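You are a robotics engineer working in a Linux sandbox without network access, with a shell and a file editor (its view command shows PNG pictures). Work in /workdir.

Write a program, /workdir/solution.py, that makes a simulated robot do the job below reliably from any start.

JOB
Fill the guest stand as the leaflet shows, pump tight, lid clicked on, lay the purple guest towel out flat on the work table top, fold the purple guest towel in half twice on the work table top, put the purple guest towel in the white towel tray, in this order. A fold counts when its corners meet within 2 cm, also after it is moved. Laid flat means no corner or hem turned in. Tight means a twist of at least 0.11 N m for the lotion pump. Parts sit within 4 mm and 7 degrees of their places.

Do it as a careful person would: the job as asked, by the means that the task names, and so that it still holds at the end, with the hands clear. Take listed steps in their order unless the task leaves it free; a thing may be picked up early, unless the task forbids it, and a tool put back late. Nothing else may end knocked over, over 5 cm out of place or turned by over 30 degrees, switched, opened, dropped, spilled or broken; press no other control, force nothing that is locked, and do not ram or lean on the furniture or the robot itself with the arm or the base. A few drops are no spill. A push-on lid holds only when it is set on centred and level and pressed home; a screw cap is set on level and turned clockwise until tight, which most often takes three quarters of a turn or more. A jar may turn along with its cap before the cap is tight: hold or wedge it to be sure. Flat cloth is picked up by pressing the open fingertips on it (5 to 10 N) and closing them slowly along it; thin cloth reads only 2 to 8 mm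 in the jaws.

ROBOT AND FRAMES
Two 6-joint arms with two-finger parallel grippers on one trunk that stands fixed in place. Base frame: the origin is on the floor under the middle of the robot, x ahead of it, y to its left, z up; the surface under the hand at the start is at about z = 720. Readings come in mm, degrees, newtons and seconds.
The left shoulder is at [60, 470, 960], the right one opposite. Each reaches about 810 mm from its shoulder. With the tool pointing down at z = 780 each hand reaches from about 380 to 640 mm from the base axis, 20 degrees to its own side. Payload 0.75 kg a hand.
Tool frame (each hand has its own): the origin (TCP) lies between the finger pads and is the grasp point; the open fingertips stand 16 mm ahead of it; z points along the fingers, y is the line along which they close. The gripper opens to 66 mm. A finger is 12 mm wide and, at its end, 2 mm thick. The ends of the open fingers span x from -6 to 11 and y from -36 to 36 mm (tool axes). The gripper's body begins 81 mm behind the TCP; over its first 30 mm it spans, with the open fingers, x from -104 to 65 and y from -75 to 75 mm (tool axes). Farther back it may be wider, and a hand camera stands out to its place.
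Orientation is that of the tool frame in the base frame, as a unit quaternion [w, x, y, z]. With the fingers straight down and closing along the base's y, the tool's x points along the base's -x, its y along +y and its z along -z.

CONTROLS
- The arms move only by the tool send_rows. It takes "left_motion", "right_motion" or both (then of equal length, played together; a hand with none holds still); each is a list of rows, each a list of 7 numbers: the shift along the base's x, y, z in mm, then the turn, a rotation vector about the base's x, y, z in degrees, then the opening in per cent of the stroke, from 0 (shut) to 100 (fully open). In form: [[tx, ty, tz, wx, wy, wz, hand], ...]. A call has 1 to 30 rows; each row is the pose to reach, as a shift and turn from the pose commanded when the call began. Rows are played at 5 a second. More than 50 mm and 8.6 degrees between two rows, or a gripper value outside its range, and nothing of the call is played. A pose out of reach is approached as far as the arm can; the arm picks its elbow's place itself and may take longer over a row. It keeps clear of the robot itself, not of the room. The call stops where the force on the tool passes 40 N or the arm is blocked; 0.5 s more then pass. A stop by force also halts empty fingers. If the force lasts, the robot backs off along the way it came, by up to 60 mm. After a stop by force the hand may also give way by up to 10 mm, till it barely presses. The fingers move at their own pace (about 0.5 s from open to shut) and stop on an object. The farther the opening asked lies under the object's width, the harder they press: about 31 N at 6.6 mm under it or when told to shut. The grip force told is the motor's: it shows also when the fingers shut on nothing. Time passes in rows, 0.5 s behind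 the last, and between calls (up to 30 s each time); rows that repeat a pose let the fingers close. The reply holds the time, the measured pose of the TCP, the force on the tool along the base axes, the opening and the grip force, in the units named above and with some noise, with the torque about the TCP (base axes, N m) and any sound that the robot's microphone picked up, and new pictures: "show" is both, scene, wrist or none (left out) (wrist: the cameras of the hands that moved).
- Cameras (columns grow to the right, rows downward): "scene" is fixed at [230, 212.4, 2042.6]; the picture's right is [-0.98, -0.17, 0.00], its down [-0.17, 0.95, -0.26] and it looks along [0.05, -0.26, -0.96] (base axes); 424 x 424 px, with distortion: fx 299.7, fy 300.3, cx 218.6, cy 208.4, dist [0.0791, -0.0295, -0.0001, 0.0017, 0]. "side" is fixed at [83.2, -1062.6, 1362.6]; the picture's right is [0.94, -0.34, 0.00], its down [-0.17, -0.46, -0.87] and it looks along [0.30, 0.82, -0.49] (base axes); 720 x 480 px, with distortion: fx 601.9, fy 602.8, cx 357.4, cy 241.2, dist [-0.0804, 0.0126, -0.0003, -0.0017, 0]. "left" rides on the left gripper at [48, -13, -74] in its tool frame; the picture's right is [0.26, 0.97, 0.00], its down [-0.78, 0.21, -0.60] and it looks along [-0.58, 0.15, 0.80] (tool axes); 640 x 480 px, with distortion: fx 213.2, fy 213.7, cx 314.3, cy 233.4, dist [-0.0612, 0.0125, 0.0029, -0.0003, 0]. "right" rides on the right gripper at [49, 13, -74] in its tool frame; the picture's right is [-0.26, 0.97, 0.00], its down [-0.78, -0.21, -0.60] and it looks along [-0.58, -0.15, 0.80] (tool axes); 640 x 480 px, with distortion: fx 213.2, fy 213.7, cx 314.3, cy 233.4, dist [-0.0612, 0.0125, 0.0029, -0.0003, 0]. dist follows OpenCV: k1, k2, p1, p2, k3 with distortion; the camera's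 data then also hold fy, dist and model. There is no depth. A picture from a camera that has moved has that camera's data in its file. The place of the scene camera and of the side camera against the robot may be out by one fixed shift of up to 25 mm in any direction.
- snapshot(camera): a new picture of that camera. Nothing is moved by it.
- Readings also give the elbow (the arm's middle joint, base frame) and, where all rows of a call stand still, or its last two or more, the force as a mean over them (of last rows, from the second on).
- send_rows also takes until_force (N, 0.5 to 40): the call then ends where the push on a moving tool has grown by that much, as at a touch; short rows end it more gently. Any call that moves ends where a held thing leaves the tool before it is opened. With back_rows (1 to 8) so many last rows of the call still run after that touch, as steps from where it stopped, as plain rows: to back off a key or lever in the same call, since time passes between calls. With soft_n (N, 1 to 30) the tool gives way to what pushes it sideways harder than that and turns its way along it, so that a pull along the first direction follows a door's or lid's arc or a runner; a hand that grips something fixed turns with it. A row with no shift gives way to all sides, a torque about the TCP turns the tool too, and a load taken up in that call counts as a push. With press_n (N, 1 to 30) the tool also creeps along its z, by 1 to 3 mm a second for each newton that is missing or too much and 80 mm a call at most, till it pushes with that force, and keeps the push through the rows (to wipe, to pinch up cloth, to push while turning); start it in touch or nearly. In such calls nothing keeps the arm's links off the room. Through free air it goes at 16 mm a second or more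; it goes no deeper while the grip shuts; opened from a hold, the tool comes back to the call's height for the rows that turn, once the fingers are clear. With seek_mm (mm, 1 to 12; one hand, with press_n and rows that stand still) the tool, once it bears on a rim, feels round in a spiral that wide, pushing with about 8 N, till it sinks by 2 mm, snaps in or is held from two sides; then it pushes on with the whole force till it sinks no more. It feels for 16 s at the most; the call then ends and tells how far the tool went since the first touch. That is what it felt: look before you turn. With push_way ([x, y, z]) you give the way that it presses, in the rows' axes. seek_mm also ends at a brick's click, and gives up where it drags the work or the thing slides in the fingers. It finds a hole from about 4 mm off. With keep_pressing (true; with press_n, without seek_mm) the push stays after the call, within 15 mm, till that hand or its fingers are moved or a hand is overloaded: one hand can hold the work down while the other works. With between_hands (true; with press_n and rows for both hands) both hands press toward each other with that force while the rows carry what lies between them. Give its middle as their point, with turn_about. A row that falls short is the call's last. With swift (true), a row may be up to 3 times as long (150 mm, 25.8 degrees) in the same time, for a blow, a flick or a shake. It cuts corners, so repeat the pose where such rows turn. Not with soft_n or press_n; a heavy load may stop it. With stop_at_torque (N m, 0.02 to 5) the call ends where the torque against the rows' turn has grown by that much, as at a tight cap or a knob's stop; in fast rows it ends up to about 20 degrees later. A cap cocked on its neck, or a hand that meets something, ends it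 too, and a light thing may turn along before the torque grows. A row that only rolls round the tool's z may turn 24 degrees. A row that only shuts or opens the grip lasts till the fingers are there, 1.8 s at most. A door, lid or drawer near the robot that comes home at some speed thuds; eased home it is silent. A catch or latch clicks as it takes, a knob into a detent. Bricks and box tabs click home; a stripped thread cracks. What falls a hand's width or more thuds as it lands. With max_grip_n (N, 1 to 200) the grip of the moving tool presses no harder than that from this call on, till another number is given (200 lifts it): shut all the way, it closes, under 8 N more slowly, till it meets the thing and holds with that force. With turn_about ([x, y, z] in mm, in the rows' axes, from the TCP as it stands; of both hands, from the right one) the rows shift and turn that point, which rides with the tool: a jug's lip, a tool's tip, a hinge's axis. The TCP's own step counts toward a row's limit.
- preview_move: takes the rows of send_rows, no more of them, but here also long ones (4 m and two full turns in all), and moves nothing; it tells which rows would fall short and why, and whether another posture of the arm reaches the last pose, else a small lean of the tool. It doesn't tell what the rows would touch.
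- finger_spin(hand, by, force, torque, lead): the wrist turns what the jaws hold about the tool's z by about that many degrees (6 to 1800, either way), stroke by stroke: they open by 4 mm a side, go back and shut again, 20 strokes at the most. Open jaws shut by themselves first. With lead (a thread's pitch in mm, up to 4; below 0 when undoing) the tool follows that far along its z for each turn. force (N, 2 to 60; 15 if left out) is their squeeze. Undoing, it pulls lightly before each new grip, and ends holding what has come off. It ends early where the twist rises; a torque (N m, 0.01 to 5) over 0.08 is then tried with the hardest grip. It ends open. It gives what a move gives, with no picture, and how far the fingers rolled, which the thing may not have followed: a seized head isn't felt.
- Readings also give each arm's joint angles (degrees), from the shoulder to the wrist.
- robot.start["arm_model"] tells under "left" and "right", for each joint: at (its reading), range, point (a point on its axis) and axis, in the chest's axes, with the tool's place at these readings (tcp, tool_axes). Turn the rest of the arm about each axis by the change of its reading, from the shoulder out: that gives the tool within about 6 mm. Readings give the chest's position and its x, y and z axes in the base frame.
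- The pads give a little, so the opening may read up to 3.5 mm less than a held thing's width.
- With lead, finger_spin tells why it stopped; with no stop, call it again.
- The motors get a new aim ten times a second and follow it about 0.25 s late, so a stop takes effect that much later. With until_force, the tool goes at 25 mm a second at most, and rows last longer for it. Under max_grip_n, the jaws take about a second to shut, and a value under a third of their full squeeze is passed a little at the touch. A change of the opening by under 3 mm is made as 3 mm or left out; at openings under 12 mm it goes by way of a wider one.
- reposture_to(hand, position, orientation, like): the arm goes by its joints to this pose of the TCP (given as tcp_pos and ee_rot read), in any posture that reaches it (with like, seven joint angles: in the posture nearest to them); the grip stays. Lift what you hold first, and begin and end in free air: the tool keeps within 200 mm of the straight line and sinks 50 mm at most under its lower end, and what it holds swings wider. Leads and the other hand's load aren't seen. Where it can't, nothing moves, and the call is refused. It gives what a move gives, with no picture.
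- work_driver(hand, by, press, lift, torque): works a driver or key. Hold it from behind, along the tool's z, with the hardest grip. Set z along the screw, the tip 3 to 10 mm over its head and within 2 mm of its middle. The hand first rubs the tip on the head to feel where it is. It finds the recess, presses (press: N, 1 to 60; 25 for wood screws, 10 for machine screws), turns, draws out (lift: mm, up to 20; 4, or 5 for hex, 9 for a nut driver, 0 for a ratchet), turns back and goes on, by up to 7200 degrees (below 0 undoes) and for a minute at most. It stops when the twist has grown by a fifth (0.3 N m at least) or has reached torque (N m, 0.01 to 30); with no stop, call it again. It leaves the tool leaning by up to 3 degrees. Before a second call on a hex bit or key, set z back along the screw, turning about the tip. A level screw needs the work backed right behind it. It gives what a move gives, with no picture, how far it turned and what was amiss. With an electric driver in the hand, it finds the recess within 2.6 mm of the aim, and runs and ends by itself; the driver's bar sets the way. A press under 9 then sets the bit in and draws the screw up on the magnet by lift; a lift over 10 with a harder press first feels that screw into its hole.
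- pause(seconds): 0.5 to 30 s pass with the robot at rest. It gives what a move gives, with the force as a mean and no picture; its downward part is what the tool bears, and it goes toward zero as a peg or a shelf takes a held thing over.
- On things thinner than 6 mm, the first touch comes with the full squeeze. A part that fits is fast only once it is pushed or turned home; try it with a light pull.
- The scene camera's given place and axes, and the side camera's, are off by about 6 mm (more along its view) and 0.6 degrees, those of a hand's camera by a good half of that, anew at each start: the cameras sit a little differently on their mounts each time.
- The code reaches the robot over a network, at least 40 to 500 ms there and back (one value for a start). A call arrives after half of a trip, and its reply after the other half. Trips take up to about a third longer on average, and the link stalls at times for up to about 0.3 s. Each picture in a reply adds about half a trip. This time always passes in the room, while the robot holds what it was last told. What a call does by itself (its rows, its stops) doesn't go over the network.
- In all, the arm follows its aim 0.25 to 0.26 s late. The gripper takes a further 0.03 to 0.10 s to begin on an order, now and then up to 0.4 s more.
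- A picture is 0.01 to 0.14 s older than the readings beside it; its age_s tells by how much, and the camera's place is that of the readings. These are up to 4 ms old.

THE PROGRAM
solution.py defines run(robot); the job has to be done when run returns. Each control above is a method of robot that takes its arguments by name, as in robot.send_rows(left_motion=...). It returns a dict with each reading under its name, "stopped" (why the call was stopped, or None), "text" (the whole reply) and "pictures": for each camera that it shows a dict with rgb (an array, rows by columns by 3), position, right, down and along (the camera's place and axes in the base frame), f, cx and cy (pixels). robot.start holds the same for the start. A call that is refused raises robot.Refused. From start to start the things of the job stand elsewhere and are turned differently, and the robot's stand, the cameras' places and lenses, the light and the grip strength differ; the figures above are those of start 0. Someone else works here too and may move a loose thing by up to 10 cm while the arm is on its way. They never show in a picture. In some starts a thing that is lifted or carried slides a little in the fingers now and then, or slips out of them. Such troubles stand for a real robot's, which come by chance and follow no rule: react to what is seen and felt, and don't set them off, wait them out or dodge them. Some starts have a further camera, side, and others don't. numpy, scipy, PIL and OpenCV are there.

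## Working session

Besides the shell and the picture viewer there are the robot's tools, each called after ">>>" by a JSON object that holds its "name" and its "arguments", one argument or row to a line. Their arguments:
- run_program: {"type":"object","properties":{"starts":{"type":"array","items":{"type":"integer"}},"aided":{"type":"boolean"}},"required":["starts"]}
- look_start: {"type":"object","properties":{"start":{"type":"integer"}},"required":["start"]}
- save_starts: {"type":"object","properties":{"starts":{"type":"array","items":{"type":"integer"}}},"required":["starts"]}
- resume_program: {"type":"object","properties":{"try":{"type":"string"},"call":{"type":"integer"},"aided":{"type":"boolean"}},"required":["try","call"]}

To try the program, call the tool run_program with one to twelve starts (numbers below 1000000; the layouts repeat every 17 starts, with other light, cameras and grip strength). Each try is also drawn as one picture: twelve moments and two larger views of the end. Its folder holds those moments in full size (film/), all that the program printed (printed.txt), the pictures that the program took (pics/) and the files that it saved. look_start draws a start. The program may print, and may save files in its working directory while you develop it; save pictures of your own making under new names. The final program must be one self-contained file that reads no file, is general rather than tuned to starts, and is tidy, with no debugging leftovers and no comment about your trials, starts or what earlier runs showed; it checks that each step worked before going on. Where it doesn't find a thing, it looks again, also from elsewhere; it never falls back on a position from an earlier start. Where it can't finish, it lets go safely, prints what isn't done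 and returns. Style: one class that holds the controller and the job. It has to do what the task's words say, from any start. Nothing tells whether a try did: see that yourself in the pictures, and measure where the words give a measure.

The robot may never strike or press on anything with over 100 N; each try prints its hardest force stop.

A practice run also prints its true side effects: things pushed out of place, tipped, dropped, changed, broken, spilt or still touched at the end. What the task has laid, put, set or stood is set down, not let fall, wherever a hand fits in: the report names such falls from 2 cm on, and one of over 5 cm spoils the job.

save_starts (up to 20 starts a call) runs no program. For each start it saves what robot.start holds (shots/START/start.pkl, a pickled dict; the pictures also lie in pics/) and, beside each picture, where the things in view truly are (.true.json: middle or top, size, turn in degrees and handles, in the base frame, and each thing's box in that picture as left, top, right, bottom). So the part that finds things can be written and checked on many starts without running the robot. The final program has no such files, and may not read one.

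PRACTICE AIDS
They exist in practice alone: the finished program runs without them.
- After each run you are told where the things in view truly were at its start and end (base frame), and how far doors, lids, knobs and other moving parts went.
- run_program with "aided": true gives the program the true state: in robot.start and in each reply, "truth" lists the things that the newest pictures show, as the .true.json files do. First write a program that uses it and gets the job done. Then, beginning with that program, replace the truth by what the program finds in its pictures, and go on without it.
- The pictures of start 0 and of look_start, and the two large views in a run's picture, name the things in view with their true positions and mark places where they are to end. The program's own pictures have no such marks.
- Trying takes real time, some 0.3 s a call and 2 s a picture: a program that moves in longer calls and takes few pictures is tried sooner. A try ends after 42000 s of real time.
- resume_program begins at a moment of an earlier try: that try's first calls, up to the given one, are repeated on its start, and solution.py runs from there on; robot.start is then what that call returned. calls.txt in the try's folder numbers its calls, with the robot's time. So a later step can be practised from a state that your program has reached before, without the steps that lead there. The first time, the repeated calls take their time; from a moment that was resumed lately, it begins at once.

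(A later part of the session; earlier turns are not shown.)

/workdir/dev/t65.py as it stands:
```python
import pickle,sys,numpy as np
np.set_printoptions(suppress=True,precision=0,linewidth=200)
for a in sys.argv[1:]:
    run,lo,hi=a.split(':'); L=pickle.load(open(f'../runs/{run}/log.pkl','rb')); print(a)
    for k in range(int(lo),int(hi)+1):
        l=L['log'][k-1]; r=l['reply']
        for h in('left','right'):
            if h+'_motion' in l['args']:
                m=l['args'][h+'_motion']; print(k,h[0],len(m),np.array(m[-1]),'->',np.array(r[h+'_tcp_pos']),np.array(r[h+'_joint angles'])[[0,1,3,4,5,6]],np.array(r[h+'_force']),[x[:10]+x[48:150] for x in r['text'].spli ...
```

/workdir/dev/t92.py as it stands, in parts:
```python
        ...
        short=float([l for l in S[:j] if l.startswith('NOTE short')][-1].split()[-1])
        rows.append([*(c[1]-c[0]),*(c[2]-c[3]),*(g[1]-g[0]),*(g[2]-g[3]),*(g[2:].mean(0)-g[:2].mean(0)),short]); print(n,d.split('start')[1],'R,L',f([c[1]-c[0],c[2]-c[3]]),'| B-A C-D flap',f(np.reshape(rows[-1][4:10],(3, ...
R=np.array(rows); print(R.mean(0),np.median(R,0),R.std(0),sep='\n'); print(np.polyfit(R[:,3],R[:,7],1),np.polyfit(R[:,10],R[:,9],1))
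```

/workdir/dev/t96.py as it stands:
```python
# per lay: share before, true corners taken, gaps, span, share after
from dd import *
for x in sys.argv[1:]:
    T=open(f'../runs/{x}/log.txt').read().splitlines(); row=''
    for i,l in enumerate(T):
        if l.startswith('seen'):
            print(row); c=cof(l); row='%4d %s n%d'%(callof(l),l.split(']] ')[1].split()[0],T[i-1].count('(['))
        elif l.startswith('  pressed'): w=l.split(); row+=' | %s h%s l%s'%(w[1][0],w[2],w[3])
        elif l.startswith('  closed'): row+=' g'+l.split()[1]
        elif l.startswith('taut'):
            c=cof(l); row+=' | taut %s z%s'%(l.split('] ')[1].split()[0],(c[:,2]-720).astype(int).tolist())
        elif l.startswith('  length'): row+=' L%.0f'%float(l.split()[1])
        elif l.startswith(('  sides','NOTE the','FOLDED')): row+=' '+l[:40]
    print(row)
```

View /workdir/v/b.png

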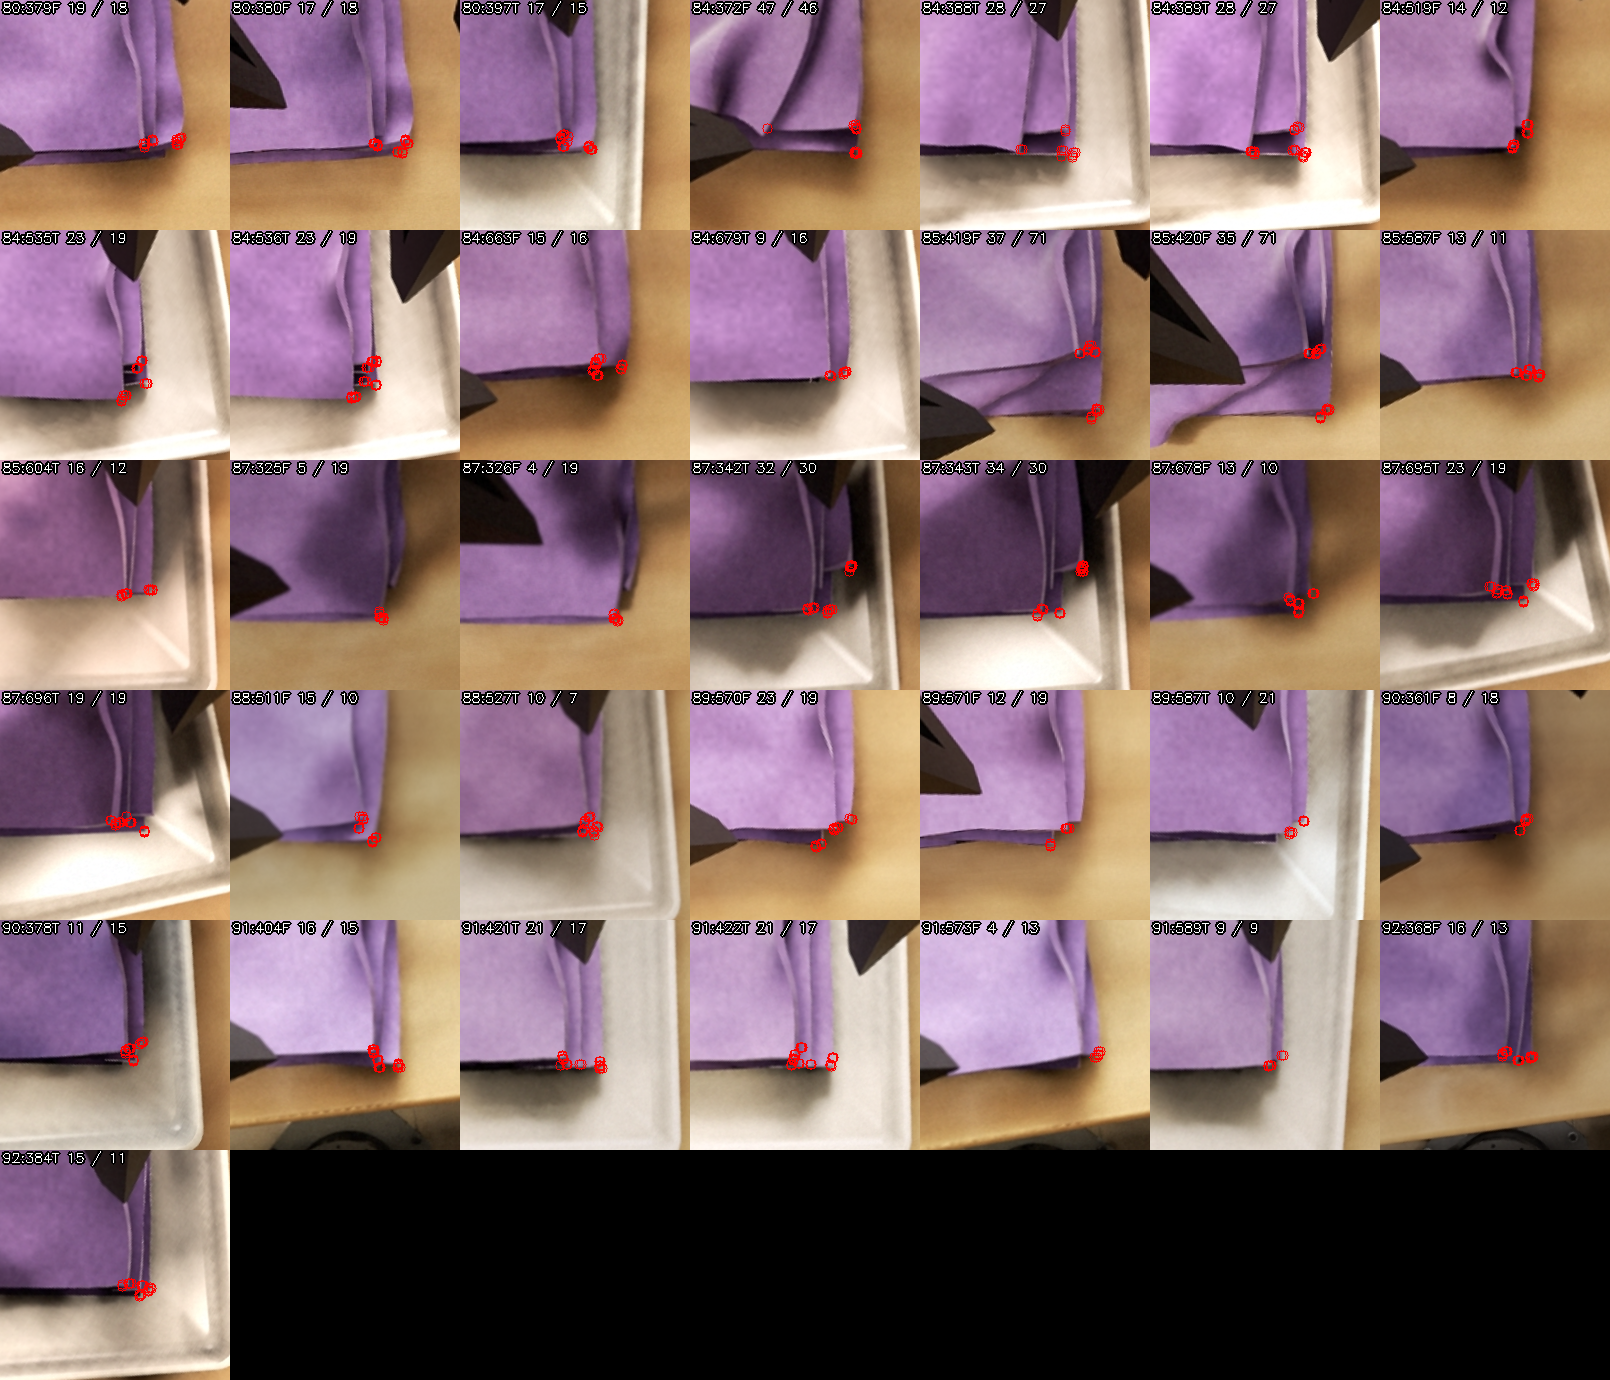

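```bash
cd /workdir/dev; python t92.py 053 054 055 056 057 058 2>/dev/null | grep "^05" | sed 's/B-A C-D flap//' | awk -F"[][]" '{n=split($2,a,", "); g=a[n]; gsub("\047","",g); print g, $0}' | sort -n | awk '$1>7.7 || $1<5.7' | cut -c1-140; grep -h "NOTE deep" ../runs/058*/log.txt | tr '\n' ' '
```

```text
5.3 054 39 R,L   8,  2   1,-21 |    4,  0  -1,  2   8, -1 short  6 | 10 9.0 ['5.3']
5.6 058 88 R,L   1,  4  -8,-22 |   -0,  5 -10, -3   3,  1 short  4 | 10 7.0 ['5.6']
7.8 056 68 R,L  -1, -3   9,-13 |   -0, -2   8,-15  -2, -1 short  2 | 17 12.0 ['7.8']
7.8 057 83 R,L  -0, -1   4,-12 |   -6,  0   6,-11   5,  2 short  5 | 13 29.0 ['7.8']
7.9 057 60 R,L  -3, -4  -7, -7 |   -3, -2  -4,-14   1,  5 short  2 | 14 ['7.9']
7.9 057 60 R,L  -8,  2  -8, -9 |   -7,  3  -5,-16   4,  3 short  6 | 17 ['7.9']
7.9 057 75 R,L  -4, -4 -18, -9 |   -8, -2 -14,-11   1,  5 short  5 | 18 ['7.9']
8.0 057 78 R,L   2, -2  -0,-18 |   -3, -2   3,-10  -2,  6 short  5 | 12 ['8.0']
8.2 056 67 R,L  -8, -0  -3,-11 |   -9, -1  -1, -8  11,  2 short  7 | 18 16.0 ['8.2']
8.2 057 74 R,L  10, -3  -2,-13 |    1, -5  -7, -3  -3, 10 short  1 | 14 ['8.2']
8.3 055 58 R,L   2, -0  24,  2 |    0,  1  26,-16  -3, 16 short 18 | 30 ['8.3']
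8.7 056 64 R,L  -2,  1 -19,-19 |   -6,  2 -15, -8   4,-20 short  3 | 25 ['8.7']
8.8 056 63 R,L  -1, -2  -3, -7 |   -4, -2  -7, -7   2,  8 short 10 | 15 14.0 ['8.8']
8.8 057 75 R,L  -2, -5  -8, -9 |   -4, -4  -6,-11   2,  6 short  7 | 15 10.0 ['8.8']
9.4 056 62 R,L  -0, -7   2,-13 |   -4, -6   4,-12   4, -0 short  8 | 13 13.0 ['9.4']
9.4 056 69 R,L  -1, -3   4,-16 |   -4, -3   4, -3  -9, -1 short  6 | 14 16.0 ['9.4']
9.6 058 84 R,L  -1, -3   6,-12 |   -5, -3   4,-45   8, 22 short  3 | 46 27.0 ['9.6']
9.7 057 56 R,L -16, 19   6,-17 |  -12, 16  -1,-10  22, 21 short 18 | 37 ['5.0', '9.7']
9.9 057 81 R,L  -5, -0  10,  1 |   -6,  2  13,-23   5,-16 short  1 | 31 ['9.9']
9.9 057 81 R,L  -5, -9 -43,-19 |  -13, -8 -39, -6   6, -8 short  1 | 39 ['9.9']
10.0 053 31 R,L  -8,  4  -2,-15 |   -8,  4  -0, -7   5,-23 short -16 | 30 ['10.0']
10.4 057 55 R,L  -4, -3  -1, -9 |  -10, -2  -3, -8   8,  7 short -1 | 18 ['10.4']
10.5 055 49 R,L  -4,  7   7, -9 |   -5,  6  10,-11   3,  1 short  5 | 15 20.0 ['10.5']
NOTE deep [18.4 11.9] NOTE deep [19.9 11.7] NOTE deep [16.4 11.2] NOTE deep [ 9.9 -1.5] NOTE deep [-8.  6.] NOTE deep [-1.6 13.6] NOTE deep [ 3.1 12.5] NOTE deep [10.5 14.9] NOTE deep [6.1 8.2] NOTE deep [17.8 16.1] NOTE deep [15.1 14.2] NOTE deep [10.7 12.4] NOTE deep [14.2 15.2] NOTE deep [-1.  11.3] NOTE deep [16.2 15.4] NOTE deep [12.  11.4] NOTE deep [14.1 15.7] NOTE deep [19.7 13.5] 
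```

```bash
cd /workdir/dev; for s in 79:289 80:255 90:255; do r=058_start${s%:*}; grep -B4 -A2 "STOP ${s#*:} " ../runs/$r/log.txt | cut -c1-330; done; python t96.py $(ls ../runs | grep 058 | grep -v 86) 2>&1 | tail -120 | cut -c1-150
```

```text
outline 0.47 [([266, -243], 80, 9), ([498, -142], 91, 3), ([502, 4], 88, 4), ([275, 116], 37, 1)]
seen 280 (280) [[273, 124, 723], [498, -134, 723], [272, -237, 723], [498, 9, 729]] 0.48 755.0 gap 66.0 63.8
  pressed left -51 0 [0.4 1.  0.8] [-3.0, 5.1, 14.4]
  closed 3.0
  STOP 289 stopped in row 14 (right hand): the arm was blocked (hand on the other arm); the commanded pose is now the measured one ['stops so far: 1', 'stopped in row 14 (right hand): the arm was blocked (hand on the other arm); the commanded pose is now the measured one']
  pressed right 31 20 [2.2 1.9 3.8] [-3.4, -4.5, 11.1]
  STOP 293 stopped in row 8 (right hand): the held thing left the tool; the commanded pose is now the measured one ['stops so far: 1', 'stopped in row 8 (right hand): the held thing left the tool; the commanded pose is now the measured one']
outline 0.3 [([341, -191], 84, 4), ([566, -45], 75, 8), ([342, 9], 48, 16)]
seen 246 (246) [[344, 19, 724], [419, -93, 723], [344, -180, 723], [556, -42, 723]] 0.3 778.0 gap 66.0 65.5
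  pressed left -17 0 [-2.7  0.8 -2.2] [-0.2, -0.8, 12.1]
  closed 2.5
  STOP 255 None ['right hand out of reach, approached as far as the arm can: row 7 (row 7: the arm would meet the other arm; short by 4.0 mm and 0.0 degrees)']
  pressed right 10 32 [-2.3 -1.8  0.8] [-8.9, -6.6, 17.4]
  STOP 259 stopped in row 1 (right hand): the held thing left the tool; the commanded pose is now the measured one ['stopped in row 1 (right hand): the held thing left the tool; the commanded pose is now the measured one']
outline 0.3 [([301, -176], 84, 3), ([536, -44], 78, 7), ([316, 30], 18, 3)]
seen 245 (245) [[294, 19, 724], [369, -93, 723], [294, -180, 723], [506, -42, 723]] 0.3 778.0 gap 66.1 65.5
  pressed left -24 0 [-1.9  1.8 -2.7] [-0.2, -1.6, 11.6]
  closed 2.6
  STOP 255 stopped in row 8 (right hand): the arm was blocked (hand on the other arm); the commanded pose is now the measured one ['stops so far: 1', 'stopped in row 8 (right hand): the arm was blocked (hand on the other arm); the commanded pose is now the measured one']
  pressed right -170 12 [-2.9 -2.3  0.5] [-2.9, -0.9, 14.0]
  closed 0.0
 685 0.47 n4 | l h-119 l0 g3.8 | r h104 l0 g4.0 | taut 379 z[307, 175, 336, 219] L404
 716 0.39 n3 | l h-35 l32 g0.0 | l h-42 l28 g0.6 | l h-41 l28 g2.4 | r h75 l0 g7.6 | taut 239 z[361, 338, 107, 100] L265
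 756 0.65 n4 | l h-75 l0 g3.8 | r h42 l0 g4.0 | taut 383 z[285, 162, 343, 121] L407
 786 0.58 n4 | l h-64 l0 g4.5 | r h129 l0 g3.9 | taut 331 z[94, 115, 347, 337] L357
 813 0.97 n4   sides [360.6 266.1 348.1 273.4] | l h-80 l0 g2.5 | r h89 l0 g2.9
 839 0.52 n5
 g10.8
 246 0.3 n3 | l h-17 l0 g2.5 | r h10 l32 g7.8 | taut 288 z[355, 58, 121, 327] L314
 278 0.87 n4 | l h-28 l24 g3.5 | r h-169 l24 g3.5 | taut 345 z[347, 336, 106, 105] L370
 305 0.94 n4   sides [360.2 267.1 340.2 271.8] | l h-85 l8 g5.3 | r h81 l0 g3.9 | taut 367 z[89, 99, 340, 349] L391
 334 0.98 n4   sides [360.5 276.3 344.  276.8] | l h-86 l4 g2.5 | r h90 l0 g3.9
 358 0.51 n4 | l h0 l0 g6.2 FOLDED SPREAD 18.0 377 (377) [[278, -146 | l h0 l9 g9.0
 396 0.27 n4
 g10.6
 259 0.3 n4 | l h-33 l0 g2.9 | r h76 l0 g2.6 | taut 374 z[336, 145, 344, 172] L399
 293 0.49 n4
 299 0.49 n4 | l h-37 l0 g3.9 | r h100 l16 g4.2 | taut 336 z[338, 338, 103, 316] L361
 327 0.98 n4   sides [360.9 273.1 338.2 273.2] | l h-84 l0 g2.5 | r h91 l0 g4.0
 351 0.51 n4 | l h3 l0 g9.6 FOLDED SPREAD 46.0 370 (370) [[307, -87, | l h4 l9 g8.6
 387 0.25 n4 NOTE the towel's layers have shifted 389
 391 0.25 n4 | l h90 l0 g2.0 | l h90 l0 g5.0
 415 0.29 n2
 420 0.29 n2
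 425 0.29 n2 | r h58 l36 g2.8
 442 0.44 n6 | l h-87 l0 g2.5 | r h57 l0 g3.5 | taut 341 z[354, 356, 83, 92] L366
 474 0.97 n4   sides [360.8 284.9 345.9 270.5] | l h-85 l8 g2.4 | r h90 l0 g3.9
 497 0.52 n4 | l h0 l0 g6.0 FOLDED SPREAD 12.0 517 (517) [[310, -124 | l h-2 l9 g10.3
 534 0.26 n4 NOTE the towel's layers have shifted 536
 538 0.26 n4 | l h86 l4 g5.0
 556 0.37 n3 | l h-46 l0 g3.9 | r h124 l0 g4.0 | taut 345 z[266, 346, 146, 221] L370
 588 0.69 n4 | l h-100 l0 g4.0 | r h74 l0 g3.1 | taut 341 z[78, 97, 335, 343] L366
 615 1.0 n4   sides [358.3 272.  353.1 274.7] | l h-83 l0 g3.7 | r h92 l12 g4.1
 640 0.52 n4 | l h5 l0 g7.3 FOLDED SPREAD 16.0 661 (661) [[316, -115 | l h5 l9 g8.9
 678 0.26 n4
 g11.1
 243 0.3 n3 | l h-22 l0 g2.5 | r h26 l24 g0.0 | r h14 l24 g1.9 | taut 299 z[350, 56, 120, 302]
 282 0.84 n4 | l h-75 l12 g2.7 | r h36 l4 g2.5 | taut 300 z[348, 35, 72, 368] L326
 311 0.88 n4 | l h-107 l28 g2.9 | r h95 l0 g2.5 | taut 294 z[344, 40, 107, 327] L319
 340 0.85 n4 | l h-23 l0 g3.6 | r h29 l32 g0.0 | r h30 l40 g3.1 | taut 337 z[356, 328, 112, 84] L363
 371 0.96 n4   sides [368.1 273.6 342.8 274.7] | l h-95 l28 g3.1 | r h78 l24 g4.2
 396 0.52 n4 | l h0 l0 g6.1 FOLDED SPREAD 71.0 417 (417) [[289, -129 NOTE the second fold came out crooked 42
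 423 0.27 n4 | r h75 l24 g0.0 | r h75 l24 g2.3 | r h75 l24 g2.1 | r h75 l24 g4.2
 459 0.21 n5 | l h-96 l16 g6.9
 477 0.23 n4 | l h-51 l0 g7.1
 494 0.24 n4 | r h26 l12 g2.7
 513 0.39 n5 | l h-99 l4 g3.1 | r h79 l0 g2.7 | taut 320 z[95, 81, 354, 343] L345
 542 1.0 n4   sides [364.9 269.5 352.6 279.5] | l h-80 l0 g5.7 | r h92 l0 g4.4
 566 0.52 n4 | l h4 l0 g6.1 FOLDED SPREAD 11.0 585 (585) [[281, -131 | l h0 l9 g13.2
 603 0.26 n4
 g10.9
 217 0.3 n3 | l h-23 l4 g2.9 | r h79 l0 g2.6 | taut 379 z[344, 151, 342, 178] L404
 251 0.48 n4 | l h-81 l40 g2.2 | r h36 l0 g4.2 | taut 337 z[79, 103, 342, 342] L361
 280 0.99 n4   sides [367.2 271.9 351.7 273.6] | l h-91 l40 g4.5 | r h90 l0 g3.8
 304 0.52 n5 | l h-6 l0 g6.4 FOLDED SPREAD 19.0 323 (323) [[264, -110 | l h-9 l9 g8.6
 341 0.27 n4 NOTE the towel's layers have shifted 343
 346 0.27 n4 | l h-61 l0 g2.6 | l h-61 l0 g6.1
 370 0.35 n6 | l h-138 l0 g4.5 | r h87 l0 g10.2 | taut 369 z[174, 336, 155, 350] L394
 403 0.5 n5 | l h-44 l40 g5.1 | r h67 l0 g4.8 | taut 272 z[334, 346, 290, 130] L298
 428 0.38 n3 | l h-111 l16 g7.7 | r h116 l0 g7.0 | taut 372 z[187, 369, 220, 361] L398
 459 0.31 n2 | l h-30 l24 g6.7 | r h37 l4 g2.6 | taut 383 z[187, 370, 183, 372] L429
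 487 0.48 n3 | l h-56 l0 g2.2 | r h119 l28 g4.2 | taut 223 z[321, 8, 74, 365] L248
 514 0.79 n4 | l h-139 l0 g3.5 | r h-10 l4 g4.2 | taut 297 z[109, 104, 335, 346] L322
 547 0.82 n4 | l h-83 l24 g4.5 | r h98 l0 g2.6 | taut 270 z[354, 341, 78, 83] L295
 575 0.69 n4 | l h-165 l8 g2.6 | r h-27 l20 g3.8 | taut 251 z[22, 332, 347, 5] L277
 605 1.0 n4 | l h-60 l40 g4.8 | r h16 l12 g6.1 | taut 336 z[78, 91, 329, 340] L361
 631 0.99 n4   sides [361.6 276.7 349.5 272. ] | l h-84 l20 g3.8 | r h90 l0 g4.2
 656 0.51 n4 | l h0 l0 g7.4 FOLDED SPREAD 10.0 676 (676) [[272, -133 | l h-2 l9 g9.0
 694 0.26 n4
 g10.6 NOTE the pot would not go into its place
 307 0.3 n5
 313 0.3 n4 | l h-77 l0 g2.3 | r h76 l8 g5.2 | taut 366 z[230, 153, 338, 207] L391
 348 0.57 n4 | l h-55 l0 g4.7 | r h114 l8 g2.9 | taut 298 z[367, 340, 97, 127] L322
 377 0.86 n5 | l h-5 l8 g7.0 | r h55 l20 g2.7 | taut 286 z[333, 351, 76, 117] L312
 404 0.81 n4 | l h-88 l28 g2.3 | r h-175 l4 g3.8 | taut 247 z[36, 351, 339, 13] L272
 432 0.82 n4 | l h-151 l0 g4.1 | r h16 l8 g2.9 | taut 348 z[346, 383, 115, 101] L373
 464 0.97 n4   sides [358.3 265.1 336.1 270.8] | l h-90 l0 g4.0 | r h85 l0 g4.9
 489 0.51 n4 | l h-2 l0 g5.6 FOLDED SPREAD 10.0 509 (509) [[282, -130 | l h-1 l9 g8.5
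 526 0.25 n4
 g10.4
 283 0.3 n4
 289 0.3 n3 | l h-50 l40 g3.6 | r h-5 l0 g3.1 | taut 239 z[140, 88, 346, 337] L264
 314 0.53 n6 | l h41 l24 g6.4
 332 0.47 n4 | l h-33 l0 g7.4 | r h55 l0 g3.8 | taut 247 z[114, 102, 347, 307] L272
 358 0.75 n5 | l h144 l28 g3.0 | r h104 l0 g3.8 | taut 321 z[110, 107, 356, 338] L345
 386 0.86 n4 | l h-81 l12 g4.3 | r h90 l0 g4.0 | taut 281 z[319, 338, 96, 72] L305
 414 0.94 n4 | l h-164 l0 g3.8 | r h-28 l20 g3.8 | taut 243 z[340, 30, 3, 349] L268
 440 0.88 n5 | l h3 l28 g3.2 | r h-9 l0 g3.1
 463 0.48 n4 | l h-93 l0 g9.8 | r h109 l0 g4.6 | taut 330 z[354, 174, 372, 244] L355
 494 0.51 n3 | l h-109 l20 g2.3 | r h39 l8 g3.8 | taut 333 z[354, 350, 93, 104] L358
 523 1.0 n4   sides [362.9 272.9 349.4 273.1] | l h-90 l8 g2.5 | r h90 l4 g3.0
 548 0.51 n4 | l h0 l0 g6.2 FOLDED SPREAD 19.0 568 (568) [[283, -124 | l h0 l9 g9.2
 586 0.27 n4
 g10.4
 245 0.3 n3 | l h-24 l0 g2.6 | r h-170 l12 g0.0 | r h1 l12 g4.6 | taut 247 z[340, 48, 86, 305] L272
 281 0.65 n4 | l h-79 l28 g3.5 | r h-10 l0 g3.8 | taut 325 z[341, 337, 76, 102] L350
 314 0.97 n4   sides [362.2 257.9 341.3 277.3] | l h-85 l4 g4.1 | r h84 l0 g3.8
 339 0.52 n4 | l h-1 l0 g6.4 FOLDED SPREAD 18.0 359 (359) [[268, -115 | l h-2 l9 g11.6
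 377 0.26 n4
 g10.3
 242 0.3 n7 | l h-95 l8 g7.3 | r h81 l0 g3.8 | taut 370 z[343, 155, 346, 177] L395
 276 0.49 n5 | l h-11 l0 g6.1 | r h112 l4 g4.0 | taut 342 z[265, 337, 140, 262] L366
 308 0.44 n4 | l h-95 l0 g3.8 | r h103 l0 g3.6 | taut 322 z[336, 354, 119, 96] L347
 334 0.97 n3 | l h-90 l8 g4.0 | r h85 l0 g4.0 | taut 346 z[94, 102, 341, 359] L370
 360 0.98 n4   sides [364.2 269.6 348.4 272.4] | l h-86 l8 g3.9 | r h88 l0 g3.8
 383 0.51 n5 | l h-2 l0 g6.8 FOLDED SPREAD 15.0 402 (402) [[274, -118 | l h-7 l9 g8.7
 420 0.26 n4 NOTE the towel's layers have shifted 422
 424 0.26 n4 | l h77 l0 g3.4
 442 0.42 n4 | l h-136 l0 g4.2 | r h62 l0 g4.3 | taut 323 z[167, 271, 162, 290] L349
 473 0.47 n5 | l h-99 l28 g4.3 | r h49 l0 g3.8 | taut 258 z[9, 339, 337, 6] L282
 499 0.92 n4 | l h-158 l16 g2.5 | r h24 l0 g4.0 | taut 313 z[70, 101, 343, 335] L337
 527 1.0 n4   sides [354.6 274.6 351.8 274.6] | l h-85 l8 g5.0 | r h85 l0 g4.0
 551 0.52 n4 | l h-3 l0 g6.5 FOLDED SPREAD 13.0 571 (571) [[282, -126 | l h-10 l9 g12.6
 588 0.26 n4
 g10.6
 235 0.3 n3 | l h-21 l4 g2.2 | r h35 l40 g2.9 | taut 285 z[346, 39, 73, 313] L311
 265 0.89 n4 | l h-17 l8 g3.5 | r h34 l32 g0.0 | r h36 l36 g3.5 | taut 284 z[351, 314, 73, 109] L354
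 296 0.96 n4 | l h-73 l0 g2.5 | r h104 l0 g3.6 | taut 330 z[79, 100, 354, 346] L355
 322 0.99 n4   sides [362.8 275.  349.8 275.3] | l h-91 l28 g3.6 | r h83 l0 g5.0
 346 0.51 n4 | l h-7 l0 g6.6 FOLDED SPREAD 13.0 366 (366) [[285, -115 | l h-8 l9 g8.8
 383 0.26 n4
```

```bash
cd /workdir/dev; grep -H "STOP" ../runs/05[45678]*/log.txt | grep -v "left the tool\|torque grew\|snapped\|push on the tool" | sed 's/\.\.\/runs\///; s/\/log.txt: *STOP//; s/(the readings are from after the stop)//; s/; the commanded.*//' | cut -c1-190 | grep -v start59 | grep -i "arm\|pedestal\|on the" | head -50; cat arms.py | sed -n 1,110p
```

```text
054_start35 291 stopped in row 3 (left hand): the force on the tool passed its limit at 40 N 
054_start41 363 None ['right hand out of reach, approached as far as the arm can: row 13 (row 13: the arm would meet the other arm; short by 13.0 mm and 1.0 degrees)']
054_start41 382 None ['right hand out of reach, approached as far as the arm can: row 11 (row 11: the arm would meet the other arm; short by 9.0 mm and 0.0 degrees)']
054_start44 157 stopped in row 6 (right hand): the force on the tool changed by as much as was asked
054_start44 163 stopped in row 4 (right hand): the force on the tool changed by as much as was asked
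054_start44 316 None ['right hand out of reach, approached as far as the arm can: row 15 (row 15: the arm would meet the other arm; short by 51.0 mm and 2.0 degrees)']
054_start44 317 None ['right hand out of reach, approached as far as the arm can: row 1 (row 1: the arm would meet the other arm; short by 5.0 mm and 1.0 degrees)']
054_start44 319 None ['right hand out of reach, approached as far as the arm can: row 1 (row 1: the arm would meet the other arm; short by 4.0 mm and 1.0 degrees)']
054_start44 320 None ['right hand out of reach, approached as far as the arm can: row 1 (row 1: the arm would meet the other arm; short by 4.0 mm and 1.0 degrees)']
054_start44 322 None ['right hand out of reach, approached as far as the arm can: row 1 (row 1: the arm would meet the other arm; short by 4.0 mm and 1.0 degrees)']
054_start44 323 None ['right hand out of reach, approached as far as the arm can: row 1 (row 1: the arm would meet the other arm; short by 4.0 mm and 1.0 degrees)']
054_start44 325 None ['right hand out of reach, approached as far as the arm can: row 1 (row 1: the arm would meet the other arm; short by 4.0 mm and 1.0 degrees)']
054_start44 326 None ['right hand out of reach, approached as far as the arm can: row 1 (row 1: the arm would meet the other arm; short by 5.0 mm and 1.0 degrees)']
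054_start44 327 None ['left hand out of reach, approached as far as the arm can: row 1 (row 1: the arm would meet the other arm; short by 19.0 mm and 1.0 degrees)']
054_start44 328 None ['left hand out of reach, approached as far as the arm can: row 1 (row 1: the arm would meet the other arm; short by 15.0 mm and 0.0 degrees)']
054_start45 231 None ['right hand out of reach, approached as far as the arm can: row 9 (row 9: the arm would meet the other arm; short by 3.0 mm and 0.0 degrees)']
055_start46 272 stopped in row 6 (right hand): the arm was blocked (hand on the other arm)
055_start50 2 None ['right hand out of reach, approached as far as the arm can: row 15 (row 15: the arm would meet the other arm; short by 6.0 mm and 1.0 degrees)']
055_start58 155 None ["left hand out of reach, approached as far as the arm can: row 5 (row 5: the arm would meet the robot's body; short by 5.0 mm and 0.0 degrees)"]
056_start64 77 stopped in row 8 (right hand): the force on the tool passed its limit at 53 N 
056_start64 82 stopped in row 9 (right hand): the force on the tool passed its limit at 41 N 
056_start71 468 stopped in row 15 (left hand): the arm was blocked
056_start71 476 stopped in row 22 (left hand): the arm was blocked
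056_start71 478 stopped in row 19 (left hand): the arm was blocked
056_start71 487 stopped in row 24 (left hand): the arm was blocked
056_start71 512 None ['left hand out of reach, approached as far as the arm can: row 3 (row 3: the arm is stretched; short by 11.0 mm and 4.0 degrees)', 'stops so far: 4']
057_start75 303 stopped in row 5 (left hand): the force on the tool passed its limit at 40 N  (hand on the other arm)
057_start78 317 stopped in row 6 (left hand): the force on the tool passed its limit at 40 N  (hand on the other arm)
057_start81 14 stopped in row 7 (left hand): the force on the tool passed its limit at 48 N 
057_start81 61 None ["left hand out of reach, approached as far as the arm can: row 4 (row 4: the arm would meet the robot's body; short by 4.0 mm and 1.0 degrees)", 'stops so far: 1, the ha
057_start81 253 stopped in row 8 (right hand): the force on the tool passed its limit at 40 N 
057_start82 120 stopped in row 4 (right hand): the force on the tool passed its limit at 40 N 
058_start79 289 stopped in row 14 (right hand): the arm was blocked (hand on the other arm)
058_start80 255 None ['right hand out of reach, approached as far as the arm can: row 7 (row 7: the arm would meet the other arm; short by 4.0 mm and 0.0 degrees)']
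058_start90 255 stopped in row 8 (right hand): the arm was blocked (hand on the other arm)


# ---------------------------------------------------------------- the arms

HANDS = ('left', 'right')
SIDE, OTHER = {'left': 1, 'right': -1}, {'left': 'right', 'right': 'left'}
TABLE = 720.0
STROKE = 66.0
TIP = np.array([3.7, 0.0, 14.7])                          # middle of the fingertips in the tool frame
PAD = np.array([2.0, 0.0, 14.7])                          # where a round thing's axis passes between them
WRIST, LINK = np.array([0, 0, -200.0]), 303.0             # the wrist's joint in the tool frame; length of upper arm and forearm
PEDESTAL = (180.0, 833.0)                                 # front and top of the robot's own stand
HEADINGS = sorted(range(-120, 121, 10), key=abs)          # the ways that a hand may face, the best first
JOINTS = [0, 1, 3, 4, 5, 6]
LEAST = np.array([-360, -360, 24, -360, 8, -360])         # the elbow and the wrist are never to be straight

# A moving joint trails its command by: an offset, sag per load, friction, and friction per load (degrees).
TRAIL = np.array([[0, 0, 0.2, 0], [0, 1.35, 0.3, 0.5], [0, 0.7, 0.43, 0], [0, 0, 0.1, 0], [0, 0, 0.2, 0], [0, 0, 0.18, 0]])
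TRAIL_SPREAD = np.array([[0.3, 0, 0.07, 0], [0.7, 0.3, 0.15, 0.2], [0.5, 0.4, 0.1, 0.1], [0.3, 0, 0.05, 0],
                         [0.4, 0, 0.07, 0], [0.3, 0, 0.07, 0]])


def arm_of(start, hand):
    model = start['arm_model'][hand]
    chest = frame(start['chest position'], np.array(start['chest axes']).T)
    tool = frame(model['tcp'], Rotation.from_matrix(np.array(model['tool_axes']).T).as_matrix())
    return {'axes': unit(np.array(model['axis'])[JOINTS]) @ chest[:3, :3].T,
            'points': apply(chest, np.array(model['point'])[JOINTS]), 'tool': chest @ tool,
            'at': np.array(model['at'])[JOINTS], 'range': np.maximum(np.array(model['range'])[JOINTS], LEAST[:, None])}


def arm_pose(arm, q):
    """The tool's pose at the joint angles q, and its change per degree of each joint."""
    pose, axes, points = np.eye(4), [], []
    for axis, point, angle in zip(arm['axes'], arm['points'], q - arm['at']):
        axes.append(pose[:3, :3] @ axis)
        points.append(apply(pose, point))
        spin = turn(axis * angle)
        pose = pose @ frame(point - spin @ point, spin)
    pose = pose @ arm['tool']
    return pose, np.r_[np.radians(np.cross(axes, pose[:3, 3] - np.array(points))).T, np.transpose(axes)]


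def trail_terms(arm, q, way):
    """Per joint, what the numbers of TRAIL are multiplied with at q, when it moves this way (-1 to 1)."""
    pose, slopes = arm_pose(arm, q)
    load = (slopes[2] + np.radians(np.cross(slopes[3:].T, -100 * pose[:3, 2]))[:, 2]) / np.radians(400)
    return np.c_[np.ones(6), load, way, way * np.abs(load)]


def arm_joints(arm, goal, q, rounds=12):
    """Joint angles near q that bring the tool to goal, and the room they leave to their limits."""
    scale = np.array([1, 1, 1, 4, 4, 4.0])
    for _ in range(rounds):
        pose, slopes = arm_pose(arm, q)
        error, slopes = offset(goal, pose) * scale, slopes * scale[:, None]
        if np.abs(error).max() < 0.02:
            return q, np.min([q - arm['range'][:, 0], arm['range'][:, 1] - q])
        step = np.linalg.solve(slopes.T @ slopes + 0.01 * np.eye(6), slopes.T @ error)
        q = q + step * min(1.0, 30 / np.abs(step).max())
    return q, -np.abs(error).max()


def within_range(arm, q):
    """The joint angles q kept off their limits; where the elbow would be too straight, the wrist is drawn in toward the shoulder."""
    return np.clip(q + max(0.0, LEAST[2] - q[2]) * np.array([0, -0.5, 1, 0, -0.5, 0]), *(arm['range'] + [0.5, -1]).T)


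def forearm(arm, pose):
    """Points along the forearm's axis, with the tool at pose."""
    wrist, shoulder = apply(pose, WRIST), arm['points'][1]
    half = (wrist - shoulder) / 2
    up = unit(np.cross(half, np.cross([0, 0, 1], half)))
    return np.linspace(wrist, shoulder + half + up * np.sqrt(max(0.0, LINK ** 2 - half @ half)), 12)


def arm_points(hand, arm, pose):
    """Points all round a hand at pose and its forearm, with room to spare."""
    shares = np.array(np.meshgrid(*[(0, 0.5, 1)] * 3)).reshape(3, -1).T
    boxes = [low - 12 + shares * (high - low + 24) for low, high in hand_boxes(hand, 30)[:10]]
    return np.concatenate([apply(pose, np.concatenate(boxes))] + [forearm(arm, pose) + 70 * way for way in np.r_[np.eye(3), -np.eye(3)]])


def tool_axes(heading=0.0, lean=0.0, sideways=0.0):
    """Fingers down with the camera looking toward heading, then leant that way and to the left of it."""
    return turn([0, 0, heading]) @ turn([0, -lean, 0]) @ turn([sideways, 0, 0]) @ np.diag([-1.0, 1, -1])


def heading_of(pose):
    return np.degrees(np.arctan2(-pose[0, 1], pose[1, 1]))


def tool_at(point, axes, held=TIP):
    """The tool pose that brings held, a point in the tool frame, to point."""
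    return frame(np.asarray(point, float) - axes @ held, axes)


def lifted(pose, height):
    return frame(pose[:3, 3] + [0, 0, height], pose[:3, :3])


def along_path(poses, knots, times):
    """Poses at the given times on the polyline through poses, which are passed at the times knots."""
    out = []
    for t in times:
        k = min(np.searchsorted(knots, t, 'right') - 1, len(poses) - 2)
        out.append(nudged(poses[k], offset(poses[k + 1], poses[k]) * (t - knots[k]) / (knots[k + 1] - knots[k])))
    return out
```

```bash
cd /workdir/dev; python t65.py 058_start79:286:291 058_start90:252:257 058_start80:252:257 055_start46:269:274 054_start45:228:232 056_start64:75:83 057_start82:118:121 057_start81:12:15 054_start35:289:292| cut -c1-190
```

```text
058_start79:286:291
286 l 6 [13.  5. 28. -0. -1.  1.  0.] -> [299. 116. 752.] [ 57.  36. 100.  -3.  45.   4.] [ 0. -0. -2.] 
287 l 6 [-0.  7.  6.  0.  0.  0.  0.] -> [302. 121. 760.] [ 56.  34. 101.  -4.  45.   4.] [ 2. -3. -2.] 
288 r 26 [ -31.  278. -147.  -24.  -18.  145.  100.] -> [471.   7. 810.] [  52.   58.   45.  -10.   62. -141.] [ 0.  0. -1.] 
289 r 15 [  7.   5.  -2.  34.  15. -91.  79.] -> [486.  -8. 795.] [ 50.  58.  49. -10.  58. -81.] [ 1.  0. -0.] ['stopped inked (hand on the other arm); the commanded pose is now the measure
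290 r 18 [ -1.  16. -43.  37.  19. -97.  61.] -> [484.   6. 747.] [50. 61. 52. -7. 46. 24.] [ 2.  3. -2.] 
291 r 3 [ 1.  2.  5.  0. -0. -0. 61.] -> [486.   8. 758.] [50. 60. 52. -8. 47. 25.] [-3. -5.  0.] 
058_start90:252:257
252 l 7 [-0. 27. 19.  0.  0.  0.  0.] -> [319.  49. 775.] [58. 43. 80.  1. 59. 37.] [ 0. -0. -1.] 
253 r 13 [ -12.  227. -150.    8.   -8.  -26.  100.] -> [507. -48. 814.] [44. 58. 44. -2. 68. 19.] [ 1.  2. -1.] 
254 r 15 [ -9.  -4. -34. -19.  -9.  95.  79.] -> [503. -53. 790.] [ 45.  59.  47.  -5.  66. -74.] [-1. -2.  4.] 
255 r 14 [  2.  -0. -31. -13.  -6.  66.  61.] -> [493. -38. 788.] [  46.   58.   47.   -5.   64. -104.] [-4. -4. -1.] ['stopped ined (hand on the other arm); the commanded pose is now the me
256 r 9 [  6. -15. -41. -10.  -3.  37.  61.] -> [497. -56. 741.] [  45.   62.   49.   -7.   61. -143.] [ 5.  6. -3.] 
257 r 4 [ 2.  2.  6.  1. -0.  0. 61.] -> [501. -52. 751.] [  45.   62.   48.   -7.   61. -143.] [ 6.  7. -1.] 
058_start80:252:257
252 l 6 [ 5.  1. 32. -0. -1.  0.  0.] -> [369.  27. 751.] [56. 55. 62. -3. 65. 39.] [-3.  6. -0.] 
253 l 7 [-0. 31. 19.  0.  0. -0.  0.] -> [368.  56. 772.] [54. 47. 72. -3. 62. 37.] [ 3. -5. -2.] 
254 r 13 [  31.  225. -148.   18.  -18.   -7.  100.] -> [554. -50. 809.] [41. 57. 48. -1. 53.  1.] [10.  7. -2.] 
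255 r 10 [ -1.   4. -59.   4.  -8. -32.  61.] -> [550. -48. 772.] [ 47.  60.  52. -28.  47.  55.] [-8. -8.  3.] ['right hande arm can: row 7 (row 7: the arm would meet the other arm; short b
256 r 6 [  3.   0. -23.   0.  -0.   0.  61.] -> [552. -48. 741.] [ 47.  64.  51. -30.  44.  56.] [ 2.  2. -1.] 
257 r 4 [ 0. -0.  8.  0.  0. -0. 61.] -> [551. -50. 748.] [ 47.  62.  53. -29.  44.  57.] [ 2.  1. -2.] 
055_start46:269:274
269 l 7 [ 0. 23. 20.  0.  0.  0.  0.] -> [284. 125. 777.] [ 58.  30. 105.  -2.  45.  28.] [ 0. -0. -2.] 
270 r 16 [ -20.  291. -148.   13.  -17.  -28.  100.] -> [472.   7. 811.] [ 53.  58.  46. -12.  62.  38.] [ 4.  5. -0.] 
271 r 15 [ -2.   1. -26. -34. -11.  93.  80.] -> [478.   6. 800.] [ 53.  59.  46. -14.  60. -54.] [-3. -5.  5.] 
272 r 15 [ -1.   2. -36. -26.  -8.  72.  61.] -> [478.  14. 808.] [ 53.  58.  45. -14.  59. -75.] [-1. -0. -1.] ['stopped ined (hand on the other arm); the commanded pose is now the measured
273 r 12 [-12.  -3. -62. -25.  -6.  57.  61.] -> [466.   8. 742.] [  54.   64.   46.  -17.   56. -133.] [ 6.  7. -2.] 
274 r 3 [-1.  2.  5.  0.  1.  0. 61.] -> [464.   9. 744.] [  54.   64.   46.  -16.   57. -134.] [-4. -5. -1.] 
054_start45:228:232
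228 l 7 [-1. 26. 19.  0.  0. -0.  0.] -> [317.  41. 774.] [60. 43. 80. -3. 57. 19.] [ 1. -2. -2.] 
229 r 13 [  -8.  224. -149.    6.   -4.  -23.  100.] -> [510. -47. 818.] [44. 59. 40. -1. 71. 16.] [-8. -8.  0.] 
230 r 11 [-13.   9. -65.   3.  -5. -41.  61.] -> [494. -39. 748.] [ 49.  63.  46. -15.  61.  68.] [-4. -5.  0.] 
231 r 11 [ -5.  -6. -28.   0.  -0.   0.  61.] -> [496. -37. 742.] [ 49.  63.  49. -16.  58.  68.] [-1.  0. 20.] ['right hande arm can: row 9 (row 9: the arm would meet the other arm; short b
232 r 10 [0. 0. 0. 0. 0. 0. 0.] -> [499. -40. 744.] [ 49.  63.  49. -16.  57.  69.] [0. 1. 3.] ['stopped inft the tool; the commanded pose is now the measured one']
056_start64:75:83
75 r 11 [ -31.   78. -157.   10.   -2.   55.  100.] -> [ 274. -324.  813.] [ 26.   3. 143.  20.  32. -91.] [2. 1. 2.] 
76 r 12 [ -2.  14. -61.  -9.   2. -46.  61.] -> [ 271. -311.  750.] [ 37.  18. 140.  -1.  21. -16.] [-3. -3.  1.] 
77 r 8 [ -4.  -2. -19.  -0.   0.   1.  61.] -> [ 268. -312.  738.] [ 38.  20. 141.  -2.  18. -16.] [-3. -1.  9.] ['stopped intool passed its limit at 53 N (the readings are from after the st
78 r 10 [0. 0. 0. 0. 0. 0. 0.] -> [ 268. -313.  739.] [ 38.  20. 141.  -2.  18. -15.] [ 1. -1.  4.] ['stopped inft the tool; the commanded pose is now the measured one']
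79 r 6 [ 1. -0. 20. -0. -0. -0.  0.] -> [ 267. -314.  756.] [ 38.  16. 141.  -2.  22. -15.] [-1. -0.  1.] ['stopped inft the tool; the commanded pose is now the measured one']
80 r 5 [  7.   5.  59.   0.  -1.   0. 100.] -> [ 273. -310.  813.] [ 38.   5. 139.  -1.  35. -16.] [ 2.  2. -4.] 
81 r 8 [-14.  -6. -66. -13.   9.  -3.  61.] -> [ 259. -316.  749.] [ 41.  23. 132.  -7.  40.  -4.] [0. 1. 0.] 
82 r 9 [ -4.  -2. -23.   0.   0.   0.  61.] -> [ 255. -318.  734.] [ 41.  25. 133.  -8.  36.  -4.] [0. 0. 4.] ['stopped intool passed its limit at 41 N (the readings are from after the stop)
83 r 10 [0. 0. 0. 0. 0. 0. 0.] -> [ 255. -318.  734.] [ 42.  25. 133.  -8.  36.  -4.] [-3. -3.  2.] 
057_start82:118:121
118 r 6 [ 7.  7. 42.  2. -2. -0.  0.] -> [475.  -1. 756.] [  52.   61.   51.  -12.   53. -143.] [ 2.  4. -1.] 
119 l 16 [  2.  12. 132.   3.  -0. -21.   0.] -> [317. 119. 903.] [56. 20. 93. -4. 67. 41.] [9. 7. 7.] 
119 r 16 [  2. -12. 132.  20.  19. -70.   0.] -> [469.  -4. 881.] [ 49.  56.  35.  -1.  78. -89.] [-2. -0. -4.] 
120 l 17 [102. -63. 175.  -6. -11. -32.   0.] -> [321. 112. 906.] [56. 22. 90. -5. 70. 33.] [ 4. -3.  1.] 
120 r 17 [ -55. -177.  189.    2.   14.  -85.    0.] -> [466. -26. 866.] [ 48.  54.  40.  -1.  78. -72.] [-5. -6. -2.] ['stopped intool passed its limit at 40 N (the readings are from after 
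121 l 17 [ 98. -57. 171.  -8. -10. -24.   0.] -> [ 416.   49. 1070.] [51. 34. 38. -4. 94.  2.] [-1. -1. -1.] 
121 r 17 [ -53. -155.  205.    1.    9.  -67.    0.] -> [ 414. -174. 1076.] [ 40.  22.  57.  -0. 101. -14.] [2. 4. 0.] 
057_start81:12:15
12 l 8 [  1.   0. -72.  -2.  -2.  18.  61.] -> [308. -91. 749.] [ 70.  63.  47. -16.  61.  63.] [-0. -0. -2.] 
13 l 11 [ -4.   6. -29.  -0.  -0.  -0.  61.] -> [307. -91. 741.] [ 71.  62.  51. -17.  56.  64.] [-4.  6. 16.] 
14 l 10 [0. 0. 0. 0. 0. 0. 0.] -> [311. -86. 741.] [ 70.  62.  51. -17.  57.  64.] [-3.  5.  6.] ['stopped inool passed its limit at 48 N (the readings are from after the stop); the commande
15 l 6 [-0.  1. 20. -0. -0.  0.  0.] -> [310. -84. 755.] [ 70.  60.  52. -17.  58.  64.] [ 3. -7. -2.] 
054_start35:289:292
289 l 8 [-23. -14. -65.  -0.   0.   2.  61.] -> [361.   3. 754.] [58. 54. 62. -2. 61. 40.] [-2.  3.  0.] 
290 l 11 [ -4.   5. -29.   0.   0.  -0.  61.] -> [359.   4. 737.] [58. 55. 64. -2. 58. 40.] [-6.  9. 16.] 
291 l 10 [0. 0. 0. 0. 0. 0. 0.] -> [361.   7. 737.] [58. 55. 64. -2. 58. 40.] [-1.  1.  6.] ['stopped inool passed its limit at 40 N (the readings are from after the stop); the commanded pos
292 l 6 [-0.  1. 20.  0. -0.  0.  0.] -> [360.  10. 753.] [58. 53. 65. -2. 60. 40.] [-2.  4. -1.] 
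```

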